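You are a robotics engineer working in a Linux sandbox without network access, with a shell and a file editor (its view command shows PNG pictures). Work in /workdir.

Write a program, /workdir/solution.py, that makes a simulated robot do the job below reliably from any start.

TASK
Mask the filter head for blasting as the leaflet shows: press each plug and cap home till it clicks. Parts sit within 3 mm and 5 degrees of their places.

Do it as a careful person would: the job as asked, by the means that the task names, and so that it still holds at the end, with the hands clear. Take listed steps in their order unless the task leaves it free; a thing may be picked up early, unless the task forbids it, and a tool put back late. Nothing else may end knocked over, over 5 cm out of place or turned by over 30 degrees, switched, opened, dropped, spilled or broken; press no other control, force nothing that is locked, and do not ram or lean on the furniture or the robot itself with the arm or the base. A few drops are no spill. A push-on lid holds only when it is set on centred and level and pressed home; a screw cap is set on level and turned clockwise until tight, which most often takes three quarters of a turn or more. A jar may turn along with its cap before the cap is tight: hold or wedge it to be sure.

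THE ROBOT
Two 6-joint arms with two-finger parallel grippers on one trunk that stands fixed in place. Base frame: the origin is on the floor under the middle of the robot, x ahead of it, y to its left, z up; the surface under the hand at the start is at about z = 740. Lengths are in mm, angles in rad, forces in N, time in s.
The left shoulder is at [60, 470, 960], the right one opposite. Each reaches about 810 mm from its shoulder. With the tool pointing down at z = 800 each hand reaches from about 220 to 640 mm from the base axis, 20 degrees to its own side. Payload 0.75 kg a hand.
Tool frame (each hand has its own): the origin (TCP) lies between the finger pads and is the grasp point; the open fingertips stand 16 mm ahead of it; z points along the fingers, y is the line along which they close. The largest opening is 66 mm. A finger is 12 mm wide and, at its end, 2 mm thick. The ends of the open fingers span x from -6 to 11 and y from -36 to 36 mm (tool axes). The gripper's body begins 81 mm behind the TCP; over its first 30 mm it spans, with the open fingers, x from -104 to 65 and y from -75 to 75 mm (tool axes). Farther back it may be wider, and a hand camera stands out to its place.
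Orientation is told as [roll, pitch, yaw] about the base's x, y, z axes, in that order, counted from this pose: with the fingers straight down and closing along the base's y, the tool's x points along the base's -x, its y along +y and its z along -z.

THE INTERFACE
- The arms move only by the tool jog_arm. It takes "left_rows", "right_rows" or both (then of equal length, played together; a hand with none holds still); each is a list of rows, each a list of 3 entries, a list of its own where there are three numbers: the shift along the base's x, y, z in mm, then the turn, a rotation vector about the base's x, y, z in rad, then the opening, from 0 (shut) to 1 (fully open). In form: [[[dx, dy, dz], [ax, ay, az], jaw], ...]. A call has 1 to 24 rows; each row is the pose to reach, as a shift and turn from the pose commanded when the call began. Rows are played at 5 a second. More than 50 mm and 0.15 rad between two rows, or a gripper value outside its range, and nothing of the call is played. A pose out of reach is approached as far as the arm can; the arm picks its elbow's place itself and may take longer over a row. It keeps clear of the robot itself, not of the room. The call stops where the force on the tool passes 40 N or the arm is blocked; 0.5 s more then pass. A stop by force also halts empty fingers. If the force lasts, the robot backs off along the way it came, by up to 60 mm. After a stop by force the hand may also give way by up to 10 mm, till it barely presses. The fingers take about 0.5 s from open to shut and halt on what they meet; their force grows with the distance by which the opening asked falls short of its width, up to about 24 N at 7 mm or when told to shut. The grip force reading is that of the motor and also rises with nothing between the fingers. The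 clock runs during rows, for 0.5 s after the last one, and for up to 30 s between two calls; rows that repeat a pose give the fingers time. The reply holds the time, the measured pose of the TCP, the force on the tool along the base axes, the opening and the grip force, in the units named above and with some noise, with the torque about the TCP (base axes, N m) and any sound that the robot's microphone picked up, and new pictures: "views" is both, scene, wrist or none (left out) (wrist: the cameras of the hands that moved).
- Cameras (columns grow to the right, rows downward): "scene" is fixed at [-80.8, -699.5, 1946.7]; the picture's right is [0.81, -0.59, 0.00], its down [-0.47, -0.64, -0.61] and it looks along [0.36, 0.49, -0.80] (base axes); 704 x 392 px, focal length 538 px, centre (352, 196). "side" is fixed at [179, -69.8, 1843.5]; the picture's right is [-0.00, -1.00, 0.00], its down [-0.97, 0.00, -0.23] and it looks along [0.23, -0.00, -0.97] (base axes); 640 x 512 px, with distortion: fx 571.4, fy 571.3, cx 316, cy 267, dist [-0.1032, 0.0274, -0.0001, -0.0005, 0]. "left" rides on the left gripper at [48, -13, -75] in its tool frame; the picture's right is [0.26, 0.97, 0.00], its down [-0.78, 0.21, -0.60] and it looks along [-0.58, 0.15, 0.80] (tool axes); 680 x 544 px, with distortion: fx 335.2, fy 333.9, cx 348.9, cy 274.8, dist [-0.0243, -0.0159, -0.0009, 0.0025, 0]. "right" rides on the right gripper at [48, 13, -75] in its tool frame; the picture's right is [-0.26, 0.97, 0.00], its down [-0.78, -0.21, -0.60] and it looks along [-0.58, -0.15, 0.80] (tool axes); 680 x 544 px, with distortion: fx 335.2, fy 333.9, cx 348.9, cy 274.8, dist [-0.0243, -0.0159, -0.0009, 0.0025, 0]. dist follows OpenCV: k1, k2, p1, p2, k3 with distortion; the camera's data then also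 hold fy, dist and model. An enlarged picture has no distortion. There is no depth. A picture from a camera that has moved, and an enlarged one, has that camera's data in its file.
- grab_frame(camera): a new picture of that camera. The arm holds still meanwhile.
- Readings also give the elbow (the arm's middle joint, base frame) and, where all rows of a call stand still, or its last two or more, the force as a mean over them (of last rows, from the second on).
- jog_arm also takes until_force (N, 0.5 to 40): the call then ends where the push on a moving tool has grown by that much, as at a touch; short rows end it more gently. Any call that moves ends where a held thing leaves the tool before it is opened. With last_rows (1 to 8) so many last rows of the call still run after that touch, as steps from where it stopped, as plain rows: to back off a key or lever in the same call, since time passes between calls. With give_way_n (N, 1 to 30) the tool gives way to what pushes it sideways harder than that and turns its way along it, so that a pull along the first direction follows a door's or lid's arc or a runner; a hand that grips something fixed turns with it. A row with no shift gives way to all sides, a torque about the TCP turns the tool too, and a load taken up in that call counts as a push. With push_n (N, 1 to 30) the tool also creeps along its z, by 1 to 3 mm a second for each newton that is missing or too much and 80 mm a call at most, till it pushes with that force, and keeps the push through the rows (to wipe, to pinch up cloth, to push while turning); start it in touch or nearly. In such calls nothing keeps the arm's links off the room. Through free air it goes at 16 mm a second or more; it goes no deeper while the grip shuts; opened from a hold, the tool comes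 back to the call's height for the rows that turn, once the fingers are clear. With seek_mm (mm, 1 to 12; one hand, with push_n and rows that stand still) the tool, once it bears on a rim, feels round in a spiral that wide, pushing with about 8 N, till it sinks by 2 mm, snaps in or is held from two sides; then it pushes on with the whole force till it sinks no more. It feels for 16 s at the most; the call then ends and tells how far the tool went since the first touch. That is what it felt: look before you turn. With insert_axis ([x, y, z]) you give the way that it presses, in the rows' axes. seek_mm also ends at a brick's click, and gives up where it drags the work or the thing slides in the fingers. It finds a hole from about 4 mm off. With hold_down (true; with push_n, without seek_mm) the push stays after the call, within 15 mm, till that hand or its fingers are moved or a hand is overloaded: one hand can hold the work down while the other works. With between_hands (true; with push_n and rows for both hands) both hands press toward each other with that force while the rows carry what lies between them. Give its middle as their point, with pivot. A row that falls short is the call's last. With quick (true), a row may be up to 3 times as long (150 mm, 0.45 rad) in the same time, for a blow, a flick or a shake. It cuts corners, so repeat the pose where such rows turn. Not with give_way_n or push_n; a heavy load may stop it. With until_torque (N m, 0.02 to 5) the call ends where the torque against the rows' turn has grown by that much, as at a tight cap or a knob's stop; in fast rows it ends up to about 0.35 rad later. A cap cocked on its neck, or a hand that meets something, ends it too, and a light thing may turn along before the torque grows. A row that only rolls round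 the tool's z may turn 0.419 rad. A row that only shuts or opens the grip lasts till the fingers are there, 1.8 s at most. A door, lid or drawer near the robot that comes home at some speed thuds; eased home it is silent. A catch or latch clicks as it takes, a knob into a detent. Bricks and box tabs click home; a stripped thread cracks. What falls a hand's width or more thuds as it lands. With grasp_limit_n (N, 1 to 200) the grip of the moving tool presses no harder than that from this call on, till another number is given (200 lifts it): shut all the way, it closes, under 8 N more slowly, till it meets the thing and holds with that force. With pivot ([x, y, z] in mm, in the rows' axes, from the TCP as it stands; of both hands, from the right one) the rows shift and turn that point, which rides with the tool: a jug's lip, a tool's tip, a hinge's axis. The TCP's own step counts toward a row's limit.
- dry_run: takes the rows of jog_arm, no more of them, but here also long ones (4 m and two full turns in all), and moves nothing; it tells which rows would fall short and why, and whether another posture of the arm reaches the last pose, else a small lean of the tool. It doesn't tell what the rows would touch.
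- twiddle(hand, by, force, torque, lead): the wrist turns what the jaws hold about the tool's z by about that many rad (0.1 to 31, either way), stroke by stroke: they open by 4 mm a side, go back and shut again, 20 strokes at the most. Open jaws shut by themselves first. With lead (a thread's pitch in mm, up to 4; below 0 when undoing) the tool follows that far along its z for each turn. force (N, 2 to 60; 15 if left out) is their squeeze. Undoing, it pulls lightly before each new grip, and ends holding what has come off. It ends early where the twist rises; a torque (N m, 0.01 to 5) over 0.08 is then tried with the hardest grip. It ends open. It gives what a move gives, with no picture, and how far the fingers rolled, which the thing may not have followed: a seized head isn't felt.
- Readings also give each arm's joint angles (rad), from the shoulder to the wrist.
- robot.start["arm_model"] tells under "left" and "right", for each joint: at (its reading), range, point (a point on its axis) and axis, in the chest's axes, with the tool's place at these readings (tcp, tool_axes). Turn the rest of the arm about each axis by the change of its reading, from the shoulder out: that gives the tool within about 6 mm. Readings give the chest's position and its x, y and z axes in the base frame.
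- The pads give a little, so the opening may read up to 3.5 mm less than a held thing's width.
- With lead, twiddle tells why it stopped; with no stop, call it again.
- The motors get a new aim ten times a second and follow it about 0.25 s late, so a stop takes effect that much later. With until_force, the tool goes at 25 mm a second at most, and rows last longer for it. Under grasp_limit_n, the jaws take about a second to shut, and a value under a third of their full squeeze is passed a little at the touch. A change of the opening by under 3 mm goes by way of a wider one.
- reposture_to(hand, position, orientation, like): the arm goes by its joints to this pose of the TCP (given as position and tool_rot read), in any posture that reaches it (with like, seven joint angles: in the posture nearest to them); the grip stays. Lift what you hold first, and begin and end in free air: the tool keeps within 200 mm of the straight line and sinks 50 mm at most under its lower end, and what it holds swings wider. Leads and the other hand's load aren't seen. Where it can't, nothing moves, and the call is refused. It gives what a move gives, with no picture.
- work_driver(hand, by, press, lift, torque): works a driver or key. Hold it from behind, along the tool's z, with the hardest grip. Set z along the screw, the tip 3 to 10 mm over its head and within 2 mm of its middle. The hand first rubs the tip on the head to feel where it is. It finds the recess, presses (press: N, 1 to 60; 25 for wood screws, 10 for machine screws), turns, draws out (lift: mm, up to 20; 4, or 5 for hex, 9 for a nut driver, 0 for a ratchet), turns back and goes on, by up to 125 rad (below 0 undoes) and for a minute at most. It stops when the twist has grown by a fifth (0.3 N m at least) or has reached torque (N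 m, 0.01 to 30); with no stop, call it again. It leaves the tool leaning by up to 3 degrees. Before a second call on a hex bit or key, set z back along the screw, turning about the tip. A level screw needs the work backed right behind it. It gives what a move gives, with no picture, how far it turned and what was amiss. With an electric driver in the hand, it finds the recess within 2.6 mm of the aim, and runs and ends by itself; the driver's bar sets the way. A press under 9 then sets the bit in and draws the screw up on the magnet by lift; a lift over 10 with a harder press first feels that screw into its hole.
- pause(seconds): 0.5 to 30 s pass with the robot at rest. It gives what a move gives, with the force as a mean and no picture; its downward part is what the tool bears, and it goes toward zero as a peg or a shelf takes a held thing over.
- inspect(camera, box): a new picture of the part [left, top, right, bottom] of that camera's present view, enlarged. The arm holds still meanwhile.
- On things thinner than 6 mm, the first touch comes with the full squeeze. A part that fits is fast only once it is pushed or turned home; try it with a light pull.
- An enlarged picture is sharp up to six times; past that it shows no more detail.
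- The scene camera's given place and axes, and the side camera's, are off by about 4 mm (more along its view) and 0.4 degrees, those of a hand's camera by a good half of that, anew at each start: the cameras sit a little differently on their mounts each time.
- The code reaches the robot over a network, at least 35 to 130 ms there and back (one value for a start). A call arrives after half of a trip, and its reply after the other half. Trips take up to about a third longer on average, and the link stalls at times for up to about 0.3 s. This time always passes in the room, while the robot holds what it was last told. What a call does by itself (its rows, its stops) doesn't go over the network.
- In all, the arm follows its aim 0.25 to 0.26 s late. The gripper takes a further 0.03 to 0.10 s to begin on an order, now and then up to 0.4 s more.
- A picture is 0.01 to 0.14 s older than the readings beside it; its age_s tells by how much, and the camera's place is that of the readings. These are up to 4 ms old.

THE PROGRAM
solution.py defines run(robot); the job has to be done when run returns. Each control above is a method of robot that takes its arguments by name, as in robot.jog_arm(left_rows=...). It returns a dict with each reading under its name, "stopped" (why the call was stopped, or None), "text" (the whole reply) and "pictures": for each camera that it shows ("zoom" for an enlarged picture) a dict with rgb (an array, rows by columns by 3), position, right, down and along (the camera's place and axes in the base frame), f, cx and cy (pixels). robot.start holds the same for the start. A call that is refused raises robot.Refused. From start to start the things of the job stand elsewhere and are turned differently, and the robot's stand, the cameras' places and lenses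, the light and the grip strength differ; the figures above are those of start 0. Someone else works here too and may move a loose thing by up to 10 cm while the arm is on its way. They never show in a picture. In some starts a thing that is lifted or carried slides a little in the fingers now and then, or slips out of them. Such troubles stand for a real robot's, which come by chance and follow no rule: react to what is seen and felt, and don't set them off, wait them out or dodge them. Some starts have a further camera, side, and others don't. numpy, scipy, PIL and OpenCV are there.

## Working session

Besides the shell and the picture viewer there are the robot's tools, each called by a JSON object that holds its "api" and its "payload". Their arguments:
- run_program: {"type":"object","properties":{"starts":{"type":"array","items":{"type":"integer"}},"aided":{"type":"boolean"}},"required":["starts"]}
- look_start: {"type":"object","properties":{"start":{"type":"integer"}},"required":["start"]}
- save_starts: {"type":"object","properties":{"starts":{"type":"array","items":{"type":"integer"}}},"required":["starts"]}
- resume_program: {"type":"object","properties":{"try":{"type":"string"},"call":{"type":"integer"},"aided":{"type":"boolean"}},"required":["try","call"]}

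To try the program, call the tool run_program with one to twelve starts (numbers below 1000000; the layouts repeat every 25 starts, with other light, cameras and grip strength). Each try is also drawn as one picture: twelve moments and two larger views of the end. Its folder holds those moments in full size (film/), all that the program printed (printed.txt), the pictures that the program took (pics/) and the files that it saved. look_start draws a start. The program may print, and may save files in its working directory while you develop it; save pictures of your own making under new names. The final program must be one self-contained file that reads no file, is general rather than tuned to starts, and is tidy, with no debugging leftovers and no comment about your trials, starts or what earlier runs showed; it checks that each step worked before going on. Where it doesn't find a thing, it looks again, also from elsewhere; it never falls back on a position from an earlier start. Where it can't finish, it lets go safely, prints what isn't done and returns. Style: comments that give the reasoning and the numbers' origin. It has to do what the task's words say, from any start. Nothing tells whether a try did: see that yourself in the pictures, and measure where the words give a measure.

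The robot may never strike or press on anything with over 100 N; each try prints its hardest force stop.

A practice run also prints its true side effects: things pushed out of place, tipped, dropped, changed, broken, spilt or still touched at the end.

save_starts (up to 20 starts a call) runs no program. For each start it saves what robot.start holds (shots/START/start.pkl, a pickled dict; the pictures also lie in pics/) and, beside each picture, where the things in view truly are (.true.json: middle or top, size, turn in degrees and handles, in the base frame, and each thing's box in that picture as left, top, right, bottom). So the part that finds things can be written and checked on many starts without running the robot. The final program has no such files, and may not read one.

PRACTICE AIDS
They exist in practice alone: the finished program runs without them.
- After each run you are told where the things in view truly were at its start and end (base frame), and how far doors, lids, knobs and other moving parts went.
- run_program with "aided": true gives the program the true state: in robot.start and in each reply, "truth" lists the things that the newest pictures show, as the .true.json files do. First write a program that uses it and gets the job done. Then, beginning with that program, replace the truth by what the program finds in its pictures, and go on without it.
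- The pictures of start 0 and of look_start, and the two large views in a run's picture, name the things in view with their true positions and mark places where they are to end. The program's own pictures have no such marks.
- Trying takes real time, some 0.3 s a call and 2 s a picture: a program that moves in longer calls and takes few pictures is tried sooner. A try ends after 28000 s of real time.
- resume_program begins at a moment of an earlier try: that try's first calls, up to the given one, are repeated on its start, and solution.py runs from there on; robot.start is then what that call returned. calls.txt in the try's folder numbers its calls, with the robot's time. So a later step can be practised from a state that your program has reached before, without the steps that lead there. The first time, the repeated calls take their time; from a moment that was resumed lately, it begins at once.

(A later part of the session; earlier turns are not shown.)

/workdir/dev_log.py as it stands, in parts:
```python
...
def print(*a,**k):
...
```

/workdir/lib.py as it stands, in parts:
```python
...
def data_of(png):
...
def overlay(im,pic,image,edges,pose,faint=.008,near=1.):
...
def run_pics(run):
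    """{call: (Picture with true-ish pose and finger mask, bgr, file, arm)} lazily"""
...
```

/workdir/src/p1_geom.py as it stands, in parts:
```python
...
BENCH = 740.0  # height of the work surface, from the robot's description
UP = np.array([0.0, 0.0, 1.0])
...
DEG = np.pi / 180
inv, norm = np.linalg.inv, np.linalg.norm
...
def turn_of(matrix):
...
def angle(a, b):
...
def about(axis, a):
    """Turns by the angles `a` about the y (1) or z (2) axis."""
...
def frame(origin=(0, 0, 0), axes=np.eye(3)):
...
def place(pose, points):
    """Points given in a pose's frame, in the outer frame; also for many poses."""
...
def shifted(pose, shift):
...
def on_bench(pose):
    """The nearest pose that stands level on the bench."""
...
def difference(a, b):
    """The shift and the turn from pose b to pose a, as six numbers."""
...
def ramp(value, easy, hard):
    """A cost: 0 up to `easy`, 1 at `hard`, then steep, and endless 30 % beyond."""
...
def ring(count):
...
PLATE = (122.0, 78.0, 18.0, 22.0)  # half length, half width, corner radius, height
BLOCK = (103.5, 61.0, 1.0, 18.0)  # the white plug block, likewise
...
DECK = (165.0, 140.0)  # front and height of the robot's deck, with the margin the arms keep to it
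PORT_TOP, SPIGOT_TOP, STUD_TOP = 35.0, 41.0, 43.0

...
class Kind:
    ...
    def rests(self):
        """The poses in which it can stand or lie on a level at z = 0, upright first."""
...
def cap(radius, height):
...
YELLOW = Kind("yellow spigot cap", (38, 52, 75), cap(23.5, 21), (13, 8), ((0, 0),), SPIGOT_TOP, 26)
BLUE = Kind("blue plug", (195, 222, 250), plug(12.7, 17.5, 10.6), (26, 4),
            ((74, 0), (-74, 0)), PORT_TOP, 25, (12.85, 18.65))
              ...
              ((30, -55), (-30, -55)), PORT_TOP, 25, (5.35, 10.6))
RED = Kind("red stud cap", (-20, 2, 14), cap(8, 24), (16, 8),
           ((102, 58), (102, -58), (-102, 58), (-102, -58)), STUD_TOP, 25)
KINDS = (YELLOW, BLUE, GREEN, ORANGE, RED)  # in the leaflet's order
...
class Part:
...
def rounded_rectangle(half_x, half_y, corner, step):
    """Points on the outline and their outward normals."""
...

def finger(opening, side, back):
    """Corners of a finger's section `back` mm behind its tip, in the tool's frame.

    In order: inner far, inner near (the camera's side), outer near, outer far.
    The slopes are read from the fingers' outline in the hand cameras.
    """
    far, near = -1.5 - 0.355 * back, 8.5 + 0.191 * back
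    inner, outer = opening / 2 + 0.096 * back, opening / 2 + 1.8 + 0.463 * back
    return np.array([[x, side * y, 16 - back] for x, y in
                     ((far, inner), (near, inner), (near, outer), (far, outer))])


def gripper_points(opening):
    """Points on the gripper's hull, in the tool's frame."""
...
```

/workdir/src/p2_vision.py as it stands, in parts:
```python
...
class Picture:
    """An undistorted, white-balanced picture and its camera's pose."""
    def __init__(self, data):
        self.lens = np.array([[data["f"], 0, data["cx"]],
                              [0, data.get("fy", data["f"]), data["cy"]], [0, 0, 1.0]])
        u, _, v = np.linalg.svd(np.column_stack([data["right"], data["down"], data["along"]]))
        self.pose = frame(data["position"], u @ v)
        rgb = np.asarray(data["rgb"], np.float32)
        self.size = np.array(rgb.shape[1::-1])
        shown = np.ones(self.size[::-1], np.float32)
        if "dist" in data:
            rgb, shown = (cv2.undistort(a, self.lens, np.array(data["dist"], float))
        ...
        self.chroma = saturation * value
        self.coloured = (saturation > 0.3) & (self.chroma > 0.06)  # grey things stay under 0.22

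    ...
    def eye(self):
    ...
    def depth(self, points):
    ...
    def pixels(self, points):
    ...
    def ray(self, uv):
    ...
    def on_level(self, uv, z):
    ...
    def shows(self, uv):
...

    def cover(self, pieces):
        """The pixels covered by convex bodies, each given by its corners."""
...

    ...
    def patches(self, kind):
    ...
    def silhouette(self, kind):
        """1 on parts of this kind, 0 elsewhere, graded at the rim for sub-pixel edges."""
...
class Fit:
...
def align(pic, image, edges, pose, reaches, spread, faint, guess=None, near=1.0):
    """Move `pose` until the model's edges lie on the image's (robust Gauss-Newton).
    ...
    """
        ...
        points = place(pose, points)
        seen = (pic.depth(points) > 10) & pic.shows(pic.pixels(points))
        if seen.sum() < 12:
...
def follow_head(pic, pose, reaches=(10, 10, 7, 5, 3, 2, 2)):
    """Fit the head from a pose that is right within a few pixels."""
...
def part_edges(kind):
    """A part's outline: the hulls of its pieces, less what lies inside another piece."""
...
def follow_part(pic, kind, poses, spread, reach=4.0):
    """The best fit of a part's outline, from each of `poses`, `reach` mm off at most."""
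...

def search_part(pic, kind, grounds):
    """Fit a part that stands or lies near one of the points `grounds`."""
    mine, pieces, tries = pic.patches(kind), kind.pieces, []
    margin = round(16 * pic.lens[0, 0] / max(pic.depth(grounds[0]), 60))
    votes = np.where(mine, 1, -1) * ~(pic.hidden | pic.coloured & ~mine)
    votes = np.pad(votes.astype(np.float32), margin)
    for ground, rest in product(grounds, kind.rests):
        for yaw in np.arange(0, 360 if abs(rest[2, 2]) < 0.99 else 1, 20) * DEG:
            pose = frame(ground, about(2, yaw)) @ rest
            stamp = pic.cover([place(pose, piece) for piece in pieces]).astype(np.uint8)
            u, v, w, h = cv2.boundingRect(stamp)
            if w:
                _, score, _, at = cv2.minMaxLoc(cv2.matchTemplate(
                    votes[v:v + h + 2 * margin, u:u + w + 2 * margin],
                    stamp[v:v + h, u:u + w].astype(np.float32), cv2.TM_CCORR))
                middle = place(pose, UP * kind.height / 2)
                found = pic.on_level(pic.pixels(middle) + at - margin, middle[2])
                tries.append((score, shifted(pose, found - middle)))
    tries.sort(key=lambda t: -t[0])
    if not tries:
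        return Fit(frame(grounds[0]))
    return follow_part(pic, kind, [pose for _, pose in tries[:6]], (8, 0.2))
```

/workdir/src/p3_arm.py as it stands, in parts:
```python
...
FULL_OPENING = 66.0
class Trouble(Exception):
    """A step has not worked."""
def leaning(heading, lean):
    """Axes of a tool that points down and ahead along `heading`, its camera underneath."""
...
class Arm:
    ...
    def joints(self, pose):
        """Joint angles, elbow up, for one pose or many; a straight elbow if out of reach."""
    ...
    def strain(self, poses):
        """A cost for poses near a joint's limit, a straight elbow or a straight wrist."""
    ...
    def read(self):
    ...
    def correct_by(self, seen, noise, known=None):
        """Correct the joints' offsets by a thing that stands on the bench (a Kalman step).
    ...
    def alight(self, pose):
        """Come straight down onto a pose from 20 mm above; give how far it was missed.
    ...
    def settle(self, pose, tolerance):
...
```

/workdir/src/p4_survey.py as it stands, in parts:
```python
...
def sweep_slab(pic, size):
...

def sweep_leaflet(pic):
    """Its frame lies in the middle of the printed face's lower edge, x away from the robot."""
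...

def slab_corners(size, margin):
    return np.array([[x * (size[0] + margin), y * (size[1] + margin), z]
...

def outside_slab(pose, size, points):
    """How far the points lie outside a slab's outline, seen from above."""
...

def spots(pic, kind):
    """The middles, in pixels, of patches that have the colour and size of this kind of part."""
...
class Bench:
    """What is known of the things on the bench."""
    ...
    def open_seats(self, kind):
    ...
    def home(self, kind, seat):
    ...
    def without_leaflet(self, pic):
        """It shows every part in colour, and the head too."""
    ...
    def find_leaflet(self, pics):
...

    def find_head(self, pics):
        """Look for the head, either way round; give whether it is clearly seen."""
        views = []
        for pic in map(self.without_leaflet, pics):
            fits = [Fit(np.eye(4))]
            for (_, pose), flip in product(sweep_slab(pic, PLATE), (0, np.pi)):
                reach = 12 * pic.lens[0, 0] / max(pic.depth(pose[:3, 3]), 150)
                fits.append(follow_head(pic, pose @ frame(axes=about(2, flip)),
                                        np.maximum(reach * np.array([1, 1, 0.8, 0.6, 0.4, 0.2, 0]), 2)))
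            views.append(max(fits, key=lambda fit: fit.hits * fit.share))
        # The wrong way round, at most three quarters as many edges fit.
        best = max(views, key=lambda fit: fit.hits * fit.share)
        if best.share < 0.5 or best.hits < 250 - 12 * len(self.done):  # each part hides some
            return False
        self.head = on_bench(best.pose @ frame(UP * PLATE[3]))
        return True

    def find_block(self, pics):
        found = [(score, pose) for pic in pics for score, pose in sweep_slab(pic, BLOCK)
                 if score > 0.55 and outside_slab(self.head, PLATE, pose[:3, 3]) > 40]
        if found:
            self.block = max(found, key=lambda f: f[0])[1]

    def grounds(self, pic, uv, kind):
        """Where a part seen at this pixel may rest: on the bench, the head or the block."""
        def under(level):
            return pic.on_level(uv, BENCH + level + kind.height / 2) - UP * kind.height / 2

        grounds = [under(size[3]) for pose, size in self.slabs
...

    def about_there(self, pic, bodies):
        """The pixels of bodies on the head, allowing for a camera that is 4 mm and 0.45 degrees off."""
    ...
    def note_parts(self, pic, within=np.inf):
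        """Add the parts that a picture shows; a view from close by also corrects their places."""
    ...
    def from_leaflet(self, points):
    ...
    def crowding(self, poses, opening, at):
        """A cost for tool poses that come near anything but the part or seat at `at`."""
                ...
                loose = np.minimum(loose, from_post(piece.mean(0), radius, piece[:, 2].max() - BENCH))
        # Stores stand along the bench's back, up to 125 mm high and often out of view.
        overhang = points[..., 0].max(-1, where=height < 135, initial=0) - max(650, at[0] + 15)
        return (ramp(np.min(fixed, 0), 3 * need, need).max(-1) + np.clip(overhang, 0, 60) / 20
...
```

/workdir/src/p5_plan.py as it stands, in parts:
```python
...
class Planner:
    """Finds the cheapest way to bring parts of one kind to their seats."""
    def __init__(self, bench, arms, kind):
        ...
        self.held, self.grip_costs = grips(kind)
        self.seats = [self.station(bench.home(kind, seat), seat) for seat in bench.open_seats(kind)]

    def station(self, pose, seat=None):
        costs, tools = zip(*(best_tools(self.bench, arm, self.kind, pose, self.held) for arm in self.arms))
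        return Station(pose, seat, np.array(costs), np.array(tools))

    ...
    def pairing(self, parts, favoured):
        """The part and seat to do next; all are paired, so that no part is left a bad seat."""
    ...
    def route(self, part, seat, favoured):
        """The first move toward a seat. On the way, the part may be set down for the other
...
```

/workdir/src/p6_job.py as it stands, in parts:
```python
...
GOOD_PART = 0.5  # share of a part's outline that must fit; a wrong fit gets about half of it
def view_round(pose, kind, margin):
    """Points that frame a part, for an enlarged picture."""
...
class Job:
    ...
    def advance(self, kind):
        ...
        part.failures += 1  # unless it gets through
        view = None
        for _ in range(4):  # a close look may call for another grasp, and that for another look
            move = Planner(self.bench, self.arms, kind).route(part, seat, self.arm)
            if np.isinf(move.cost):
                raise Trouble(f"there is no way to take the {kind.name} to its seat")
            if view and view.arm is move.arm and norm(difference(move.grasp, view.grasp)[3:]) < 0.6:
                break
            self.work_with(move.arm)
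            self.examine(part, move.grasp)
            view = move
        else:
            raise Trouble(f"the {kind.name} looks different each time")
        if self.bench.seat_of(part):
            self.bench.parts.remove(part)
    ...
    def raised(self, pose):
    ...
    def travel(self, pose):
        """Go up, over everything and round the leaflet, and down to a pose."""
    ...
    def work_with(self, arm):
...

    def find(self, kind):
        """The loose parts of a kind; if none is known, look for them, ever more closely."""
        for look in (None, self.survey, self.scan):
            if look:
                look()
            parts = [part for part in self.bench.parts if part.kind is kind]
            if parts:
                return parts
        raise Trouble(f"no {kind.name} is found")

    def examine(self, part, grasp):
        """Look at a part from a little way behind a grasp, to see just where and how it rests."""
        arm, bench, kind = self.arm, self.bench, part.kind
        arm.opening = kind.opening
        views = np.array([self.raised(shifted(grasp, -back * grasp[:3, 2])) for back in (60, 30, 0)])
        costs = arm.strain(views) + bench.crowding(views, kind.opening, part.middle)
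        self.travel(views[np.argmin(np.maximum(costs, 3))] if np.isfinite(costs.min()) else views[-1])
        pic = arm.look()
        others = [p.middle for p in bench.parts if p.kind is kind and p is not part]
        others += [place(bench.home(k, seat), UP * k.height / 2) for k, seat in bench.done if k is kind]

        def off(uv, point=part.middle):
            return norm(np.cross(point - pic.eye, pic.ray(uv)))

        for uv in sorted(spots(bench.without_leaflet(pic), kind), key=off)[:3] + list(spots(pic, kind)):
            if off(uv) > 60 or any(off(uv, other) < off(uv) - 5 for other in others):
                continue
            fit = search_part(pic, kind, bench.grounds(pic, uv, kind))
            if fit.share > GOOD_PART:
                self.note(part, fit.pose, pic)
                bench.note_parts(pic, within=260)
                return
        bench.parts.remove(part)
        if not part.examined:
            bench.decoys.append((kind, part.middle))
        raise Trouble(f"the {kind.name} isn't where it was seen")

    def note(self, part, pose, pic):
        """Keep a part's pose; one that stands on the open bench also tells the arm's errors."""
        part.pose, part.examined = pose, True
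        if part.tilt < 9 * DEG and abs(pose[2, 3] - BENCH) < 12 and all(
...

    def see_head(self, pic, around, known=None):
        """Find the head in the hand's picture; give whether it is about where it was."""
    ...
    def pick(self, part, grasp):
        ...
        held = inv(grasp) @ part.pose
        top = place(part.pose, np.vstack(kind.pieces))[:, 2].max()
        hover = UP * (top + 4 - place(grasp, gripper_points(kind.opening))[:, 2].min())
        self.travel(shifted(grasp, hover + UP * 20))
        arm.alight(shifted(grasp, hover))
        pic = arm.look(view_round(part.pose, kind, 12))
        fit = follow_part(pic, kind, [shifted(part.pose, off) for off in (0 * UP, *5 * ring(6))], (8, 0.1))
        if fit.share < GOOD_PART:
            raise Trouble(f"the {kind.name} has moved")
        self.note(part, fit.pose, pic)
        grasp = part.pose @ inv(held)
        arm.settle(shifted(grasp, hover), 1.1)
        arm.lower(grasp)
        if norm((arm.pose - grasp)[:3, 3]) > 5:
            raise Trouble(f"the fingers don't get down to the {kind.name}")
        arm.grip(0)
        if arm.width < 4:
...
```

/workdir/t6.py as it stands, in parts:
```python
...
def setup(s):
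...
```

View /workdir/v/a.png

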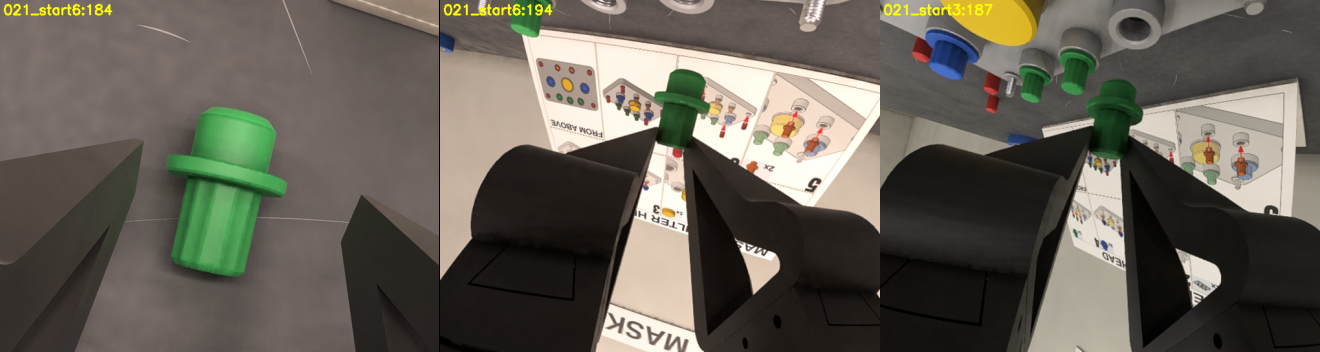

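```bash
cd /workdir && cat > ed.py <<'EOF'
import glob
def sub(p,a,b,n=1):
    f=glob.glob(f'/workdir/src/p{p}_*.py')[0] if isinstance(p,int) else p
    s=open(f).read(); assert s.count(a)>=1,(f,a); assert n==0 or s.count(a)==1,(f,'ambiguous',a); open(f,'w').write(s.replace(a,b))
def span(p,a,b,new):
    f=glob.glob(f'/workdir/src/p{p}_*.py')[0];s=open(f).read();i=s.index(a);j=s.index(b,i);open(f,'w').write(s[:i]+new+s[j:])
EOF
python3 - <<'EOF'
from ed import *
sub(1,'cap(8, 24), (16, 8)','cap(8, 24), (18, 6)')
s=open('src/p4_survey.py').read();i=s.index('def outside_slab');j=s.index('def spots');fn=s[i:j];open('src/p4_survey.py','w').write(s[:i]+s[j:])
sub(1,'def finger(',fn+'def finger(')
span(4,'def slab_corners','def spots','')
sub(2,'''        self.coloured = (''','''        self.screens = []  # (pose, size) of slabs that may stand before a part
        self.coloured = (''')
sub(2,'''    def cover(''','''    def sees(self, points):
        seen, sight = (self.depth(points) > 10) & self.shows(self.pixels(points)), self.eye - points
        for pose, size in self.screens:
            rise = (BENCH + size[3] - points[:, 2:]) / sight[:, 2:]
            seen &= (rise[:, 0] < 0) | (outside_slab(pose, size, points + rise * sight) > 4)
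        return seen

    def cover(''')
sub(2,"seen = (pic.depth(points) > 10) & pic.shows(pic.pixels(points))","seen = pic.sees(points)")
span(2,'def search_part','\n\n' if False else 'return follow_part(pic, kind, [pose for','''def search_part(pic, kind, grounds):
    """Fit a part that stands or lies near one of the points `grounds`."""
    mine, pieces, poses = pic.patches(kind), kind.pieces, [frame(grounds[0])]
    margin = round(16 * pic.lens[0, 0] / max(pic.depth(grounds[0]), 60))
    votes = np.where(mine, 1, -1) * ~(pic.hidden | pic.coloured & ~mine)
    votes = np.pad(votes.astype(np.float32), margin)
    for ground, rest in product(grounds, kind.rests):
        tries = []
        for yaw in np.arange(0, 360 if abs(rest[2, 2]) < 0.99 else 1, 20) * DEG:
            pose = frame(ground, about(2, yaw)) @ rest
            stamp = pic.cover([place(pose, piece) for piece in pieces]).astype(np.uint8)
            u, v, w, h = cv2.boundingRect(stamp)
            if w:
                _, score, _, at = cv2.minMaxLoc(cv2.matchTemplate(
                    votes[v:v + h + 2 * margin, u:u + w + 2 * margin],
                    stamp[v:v + h, u:u + w].astype(np.float32), cv2.TM_CCORR))
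                middle = place(pose, UP * kind.height / 2)
                found = pic.on_level(pic.pixels(middle) + at - margin, middle[2])
                tries.append((score, shifted(pose, found - middle)))
        poses += [pose for _, pose in sorted(tries, key=lambda t: -t[0])[:2]]
    ''')
sub(2,"return follow_part(pic, kind, [pose for _, pose in tries[:6]], (8, 0.2))","return follow_part(pic, kind, poses, (8, 0.2))")
EOF
cat > t7.py <<'EOF'
from lib import *
g=run_pics('021_start24');ims=[]
b=Bench();fp=[Picture(data_of(f)) for f in sorted(glob.glob('runs/021_start24/pics/00[1-9]_s*.png'))[::-1]];b.find_leaflet(fp);b.find_head(fp);b.find_block(fp)
print(b.head[:3,3],b.block[:3,3],turn_of(b.block)/DEG)
o,n=rounded_rectangle(*BLOCK[:3],step=5)
for pic in fp:
  f=align(pic,pic.grey,lambda e:(o+UP*BLOCK[3],np.cross(UP,n),np.ones(len(o),bool)),b.block,(6,6,4,3,2,2),(20,.1),.02);print(f.pose[:3,3],turn_of(f.pose)/DEG,f.share)
pic,im,f,a=g(76);pic.screens=[(frame([491,335,740],b.block[:3,:3]),BLOCK)]
for uv in spots(pic,BLUE):
    f=search_part(pic,BLUE,b.grounds(pic,uv,BLUE));print(f.pose[:3,3],angle(f.pose[:3,2],UP)/DEG,f.hits,f.share,b.grounds(pic,uv,BLUE))
    overlay(im,pic,pic.silhouette(BLUE),part_edges(BLUE),f.pose,.08)
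cv2.imwrite('v/a.png',cv2.resize(im[60:220,250:450],None,fx=3,fy=3))
EOF
python3 t7.py
```

```text
[536.9  17.7 740. ] [476. 336. 740.] [ 0.  0. 90.]
[480.5 329.3 745.1] [ 0.4  0.3 90.1] 0.9934793728501049
[490.3 317.6 737. ] [-0.4 -0.1 89.9] 0.9948499309482859
[568.1 355.2 741.8] 15.45481574494966 67.5679931640625 0.7507554796006944 [array([576.9, 356.9, 740. ])]
```

View /workdir/v/a.png

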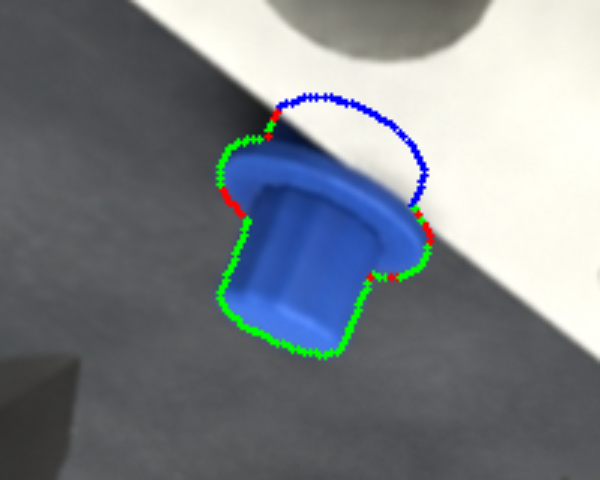

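```bash
cd /workdir && python3 - <<'EOF'
from ed import *
span(4,'    def find_head','    def grounds','''    def find_head(self, pics):
        """Look for the head, either way round; give whether it is clearly seen."""
        views = []
        for pic in pics:
            fits, clean = [Fit(np.eye(4))], self.without_leaflet(pic)
            for (_, pose), flip in product(sweep_slab(clean, PLATE), (0, np.pi)):
                fits.append(follow_head(clean, pose @ frame(axes=about(2, flip)), closing_in(pic, pose)))
            # The wrong way round, at most three quarters as many edges fit.
            fit = max(fits, key=lambda f: f.hits * f.share)
            if fit.share > 0.5 and fit.hits > 250 - 12 * len(self.done):  # each part hides some
                views.append((fit.hits, on_bench(fit.pose @ frame(UP * PLATE[3])), pic))
        if views:
            self.head = max(views, key=lambda view: view[0])[1]
        for _, pose, pic in views:  # make the cameras agree
            pic.pose = shifted(pic.pose, (self.head - pose)[:3, 3])
        return bool(views)

    def find_block(self, pics):
        outline, outward = rounded_rectangle(*BLOCK[:3], step=5)
        edges = outline + UP * BLOCK[3], np.cross(UP, outward), np.ones(len(outline), bool)
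        for pic in map(self.without_leaflet, pics):
            for score, pose in sweep_slab(pic, BLOCK):
                fit = align(pic, pic.grey, lambda eye: edges, pose, closing_in(pic, pose), (10, 0.1), 0.02)
                if score > 0.5 and fit.share > 0.6 and outside_slab(self.head, PLATE, pose[:3, 3]) > 40:
                    self.block = on_bench(fit.pose @ frame(UP * BLOCK[3]))
                    return

''')
sub(4,'def sweep_leaflet','''def closing_in(pic, pose):
    """Search widths, in pixels, with which to refine a pose from the sweep's 12 mm grid."""
    reach = 12 * pic.lens[0, 0] / max(pic.depth(pose[:3, 3]), 150)
    return np.maximum(reach * np.array([1, 1, 0.8, 0.6, 0.4, 0.2, 0]), 2)


def sweep_leaflet''')
sub(4,'''    def about_there(''','''    def in_the_open(self, part):
        return all(outside_slab(pose, size, part.middle) > 25 for pose, size in self.slabs)

    def rest(self, part, eye):
        """One picture tells a part's distance poorly: slide it along the sight onto the bench."""
        rest = min(part.kind.rests, key=lambda pose: abs(angle(pose[:3, 2], UP) - part.tilt))
        rest = frame(UP * BENCH, about(2, np.arctan2(part.pose[1, 2], part.pose[0, 2]))) @ rest
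        sight, drop = part.middle - eye, Part(part.kind, rest).middle - part.middle
        if self.in_the_open(part) and abs(drop[2]) < 10 and angle(rest[:3, 2], part.pose[:3, 2]) < 10 * DEG:
            part.pose = shifted(rest, sight * drop[2] / sight[2] - drop)

    def about_there(''')
sub(4,"max(650, at[0] + 15)","max(STORES[0], at[0] + 15)")
sub(4,"where=height < 135","where=height < STORES[1]")
sub(4,"        # Stores stand along the bench's back, up to 125 mm high and often out of view.\n","")
sub(1,"PORT_TOP, SPIGOT_TOP, STUD","STORES = (650.0, 135.0)  # likewise of a bin and a tape roll along the bench's back, often out of view\nPORT_TOP, SPIGOT_TOP, STUD")
sub(5,'''for seat in bench.open_seats(kind)]
''','''for seat in bench.open_seats(kind)]
        for seat in self.seats:  # beyond these slants the hand's camera doesn't see the seat
            slants = np.arctan2(-self.held[:, 0, 2], -self.held[:, 2, 2]) / DEG
            seat.costs += ramp(slants, 45, 55) + ramp(slants, 0, -15)
''')
span(6,'        view = None','        if self.bench.seat_of','''        view = None
        for looks in range(5):  # a close look may call for another grasp, and that for another look
            move = Planner(self.bench, self.arms if looks < 3 else [self.arm], kind).route(part, seat, self.arm)
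            if np.isinf(move.cost):
                part.pose = part.pose if looks else frame([*part.middle[:2], BENCH])  # look afresh next time
                raise Trouble(f"there is no way to take the {kind.name} to its seat")
            if view and view.arm is move.arm and (looks > 1 or norm(difference(move.grasp, view.grasp)[3:]) < 0.6):
                break
            self.work_with(move.arm)
            self.examine(part, move.grasp)
            view = move
''')
span(6,'    def find(self','    def see_head','''    def find(self, kind):
        """The loose parts of a kind; if none is known, look for them, ever more closely."""
        for look in (None, self.survey, self.scan):
            if look:
                look()
            # A patch of colour far back among the stores is the last to be tried.
            parts = [part for part in self.bench.parts if part.kind is kind
                     and (part.middle[0] < STORES[0] + 95 or part.examined or look == self.scan)]
            if parts:
                return parts
        self.bench.decoys.clear()  # one of them may be the part after all
        raise Trouble(f"no {kind.name} is found")

    def examine(self, part, grasp):
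        """See just where and how a part rests: from a little way behind a grasp, else from higher up."""
        arm, bench, kind = self.arm, self.bench, part.kind
        arm.opening = FULL_OPENING
        steep = frame(grasp[:3, 3], leaning(arm.joints(grasp)[0], 0.8 * angle(grasp[:3, 2], -UP)))
        for pose, backs in ((grasp, (60, 30, 0, 120)), (steep, (130, 160, 190))):
            views = np.array([self.raised(shifted(pose, -back * grasp[:3, 2])) for back in backs])
            costs = arm.strain(views) + bench.crowding(views, FULL_OPENING, part.middle)
            self.travel(views[np.argmin(np.maximum(costs, 3))] if np.isfinite(costs.min()) else self.raised(grasp))
            if self.recognise(part, arm.look()):
                return
        bench.parts.remove(part)
        if not part.examined:
            bench.decoys.append((kind, part.middle))
        raise Trouble(f"the {kind.name} isn't where it was seen")

    def recognise(self, part, pic):
        """Find a part in the hand's picture, within 60 mm of its known place; give whether it is there."""
        bench, kind = self.bench, part.kind
        others = [p.middle for p in bench.parts if p.kind is kind and p is not part]
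        others += [Part(k, bench.home(k, seat)).middle for k, seat in bench.done if k is kind]
        pic.screens = bench.slabs

        def off(uv, point=part.middle):
            return norm(np.cross(point - pic.eye, pic.ray(uv)))

        for uv in sorted(spots(pic, kind), key=off):
            if off(uv) < 60 and all(off(uv) < off(uv, other) + 5 for other in others):
                fit = search_part(pic, kind, bench.grounds(pic, uv, kind))
                if fit.share > GOOD_PART and fit.hits > 35 and bench.from_leaflet(fit.pose[:3, 3]) > -10:
                    part.pose, part.examined = fit.pose, True
                    bench.rest(part, pic.eye)
                    bench.note_parts(pic, within=260)
                    return True
        return False

''')
span(6,'        top = place(part.pose','        arm.settle(shifted(grasp','''        top = place(part.pose, np.vstack(kind.pieces))[:, 2].max()
        hover = UP * (top + 4 - place(grasp, gripper_points(kind.opening))[:, 2].min())
        arm.opening = kind.opening
        self.travel(shifted(grasp, hover + UP * 20))
        arm.alight(shifted(grasp, hover))
        pic = arm.look(view_round(part.pose, kind, 12))
        pic.screens = self.bench.slabs
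        fit = follow_part(pic, kind, [shifted(part.pose, off) for off in (0 * UP, *5 * ring(6))], (8, 0.1))
        if fit.share < GOOD_PART or fit.hits < 35:
            raise Trouble(f"the {kind.name} has moved")
        part.pose = fit.pose
        if part.tilt < 5 * DEG and abs(part.pose[2, 3] - BENCH) < 8 and self.bench.in_the_open(part):
            part.pose = arm.correct_by(part.pose, (1.5, 1.2 * DEG))
        grasp = part.pose @ inv(held)
''')
EOF
cat > t9.py <<'EOF'
from t6 import *
rng=np.random.default_rng(int(sys.argv[1]));n=0;res={}
t0=time.time()
while time.time()-t0<float(sys.argv[2]):
    s=rng.integers(25);j,b=setup(s)
    for _ in range(8):
        i=rng.integers(5);k=KINDS[i];allp=b.parts;b.parts=[p for p in allp if KINDS.index(p.kind)>i];b.done=[(kk,st) for kk in KINDS[:i] for st in kk.seats]
        while True:
            xy=np.array([rng.uniform(280,690),rng.uniform(-480,480),740])
            if min([outside_slab(p,z,xy) for p,z in b.slabs]+[b.from_leaflet(xy)]+[norm(xy-p.middle)-15 for p in b.parts])>28: break
        r=k.rests[-1 if k is YELLOW else rng.integers(1,len(k.rests))]
        p=Part(k,frame(xy,about(2,rng.uniform(0,6.28)))@r);b.parts.append(p);out=[];t=round(p.tilt/DEG);ok=False
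        for it in range(5):
            pl=Planner(b,j.arms,k);_,seat=pl.pairing([p],None);m=pl.route(p,seat,None)
            if np.isinf(m.cost): break
            out.append(round(m.cost,1))
            if m.goal.seat: ok=True;break
            p.pose=m.goal.pose
        res.setdefault((k.name,t),[]).append(len(out) if ok else -1)
        if not ok: print(s,k.name,t,xy[:2],out)
        b.parts=allp
for k in sorted(res): print(k,sorted(res[k]))
EOF
python3 t9.py 1 200
```

```text
('blue plug', 63) [1, 1, 1, 1, 1, 1, 1, 1, 1, 1, 1, 2]
('blue plug', 112) [2, 2, 3, 3]
('blue plug', 180) [3, 3, 3, 3, 3, 3, 3]
('green plug', 65) [1, 1, 1, 1, 1, 1, 1, 1, 1, 2, 3]
('green plug', 105) [2, 2, 2, 2, 2, 2, 2, 2, 3, 3, 3]
('green plug', 180) [3, 3, 3, 3, 3, 3, 3, 3, 3, 3, 3]
('orange plug', 65) [1, 1, 1, 1, 1, 1, 1, 1, 1, 1, 1, 1]
('orange plug', 101) [1, 1, 1, 1, 1, 1, 2, 2, 2, 2]
('orange plug', 180) [2, 2, 2, 2, 2, 2, 2, 2, 2]
('red stud cap', 90) [1, 1, 1, 1, 2, 2, 2]
('red stud cap', 180) [2, 2, 2, 2, 2, 2, 2, 2, 2, 2, 2]
('yellow spigot cap', 180) [2, 2, 2, 2, 2, 2, 2, 2, 2, 2, 2, 2, 2, 2, 2]
```

```bash
cd /workdir && python3 t6.py | awk '{printf "%s:",$1; for(i=3;i<=NF;i++){split($i,a,":"); if(a[2]>2.9||a[2]=="inf") printf " %s",$i}; print ""}' | grep -v ":$"; cat src/p*.py dev_log.py > solution.py
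```

```text
2: bL50:3.6 gL50:4.0
3: bR50:4.0 gL55:7.5
4: gL15*:5.6
5: yR50:5.8
6: bL15*:5.7 gL50:4.7 rR15*:5.8
7: gL50:4.0 gL20*:5.6 oL50:3.2
8: bL45*:7.0 gL55:7.4
9: bL50:3.3 rR15*:5.7
10: rL45:6.2
11: bL50:3.3
12: yR45:3.4 rR40:3.0
14: bL50:3.2 rR20*:5.5
16: rL50:3.7
20: rR15*:6.1
21: rR20*:5.5 rR15*:6.1
23: oL15*:5.7 rR45:9.0
```

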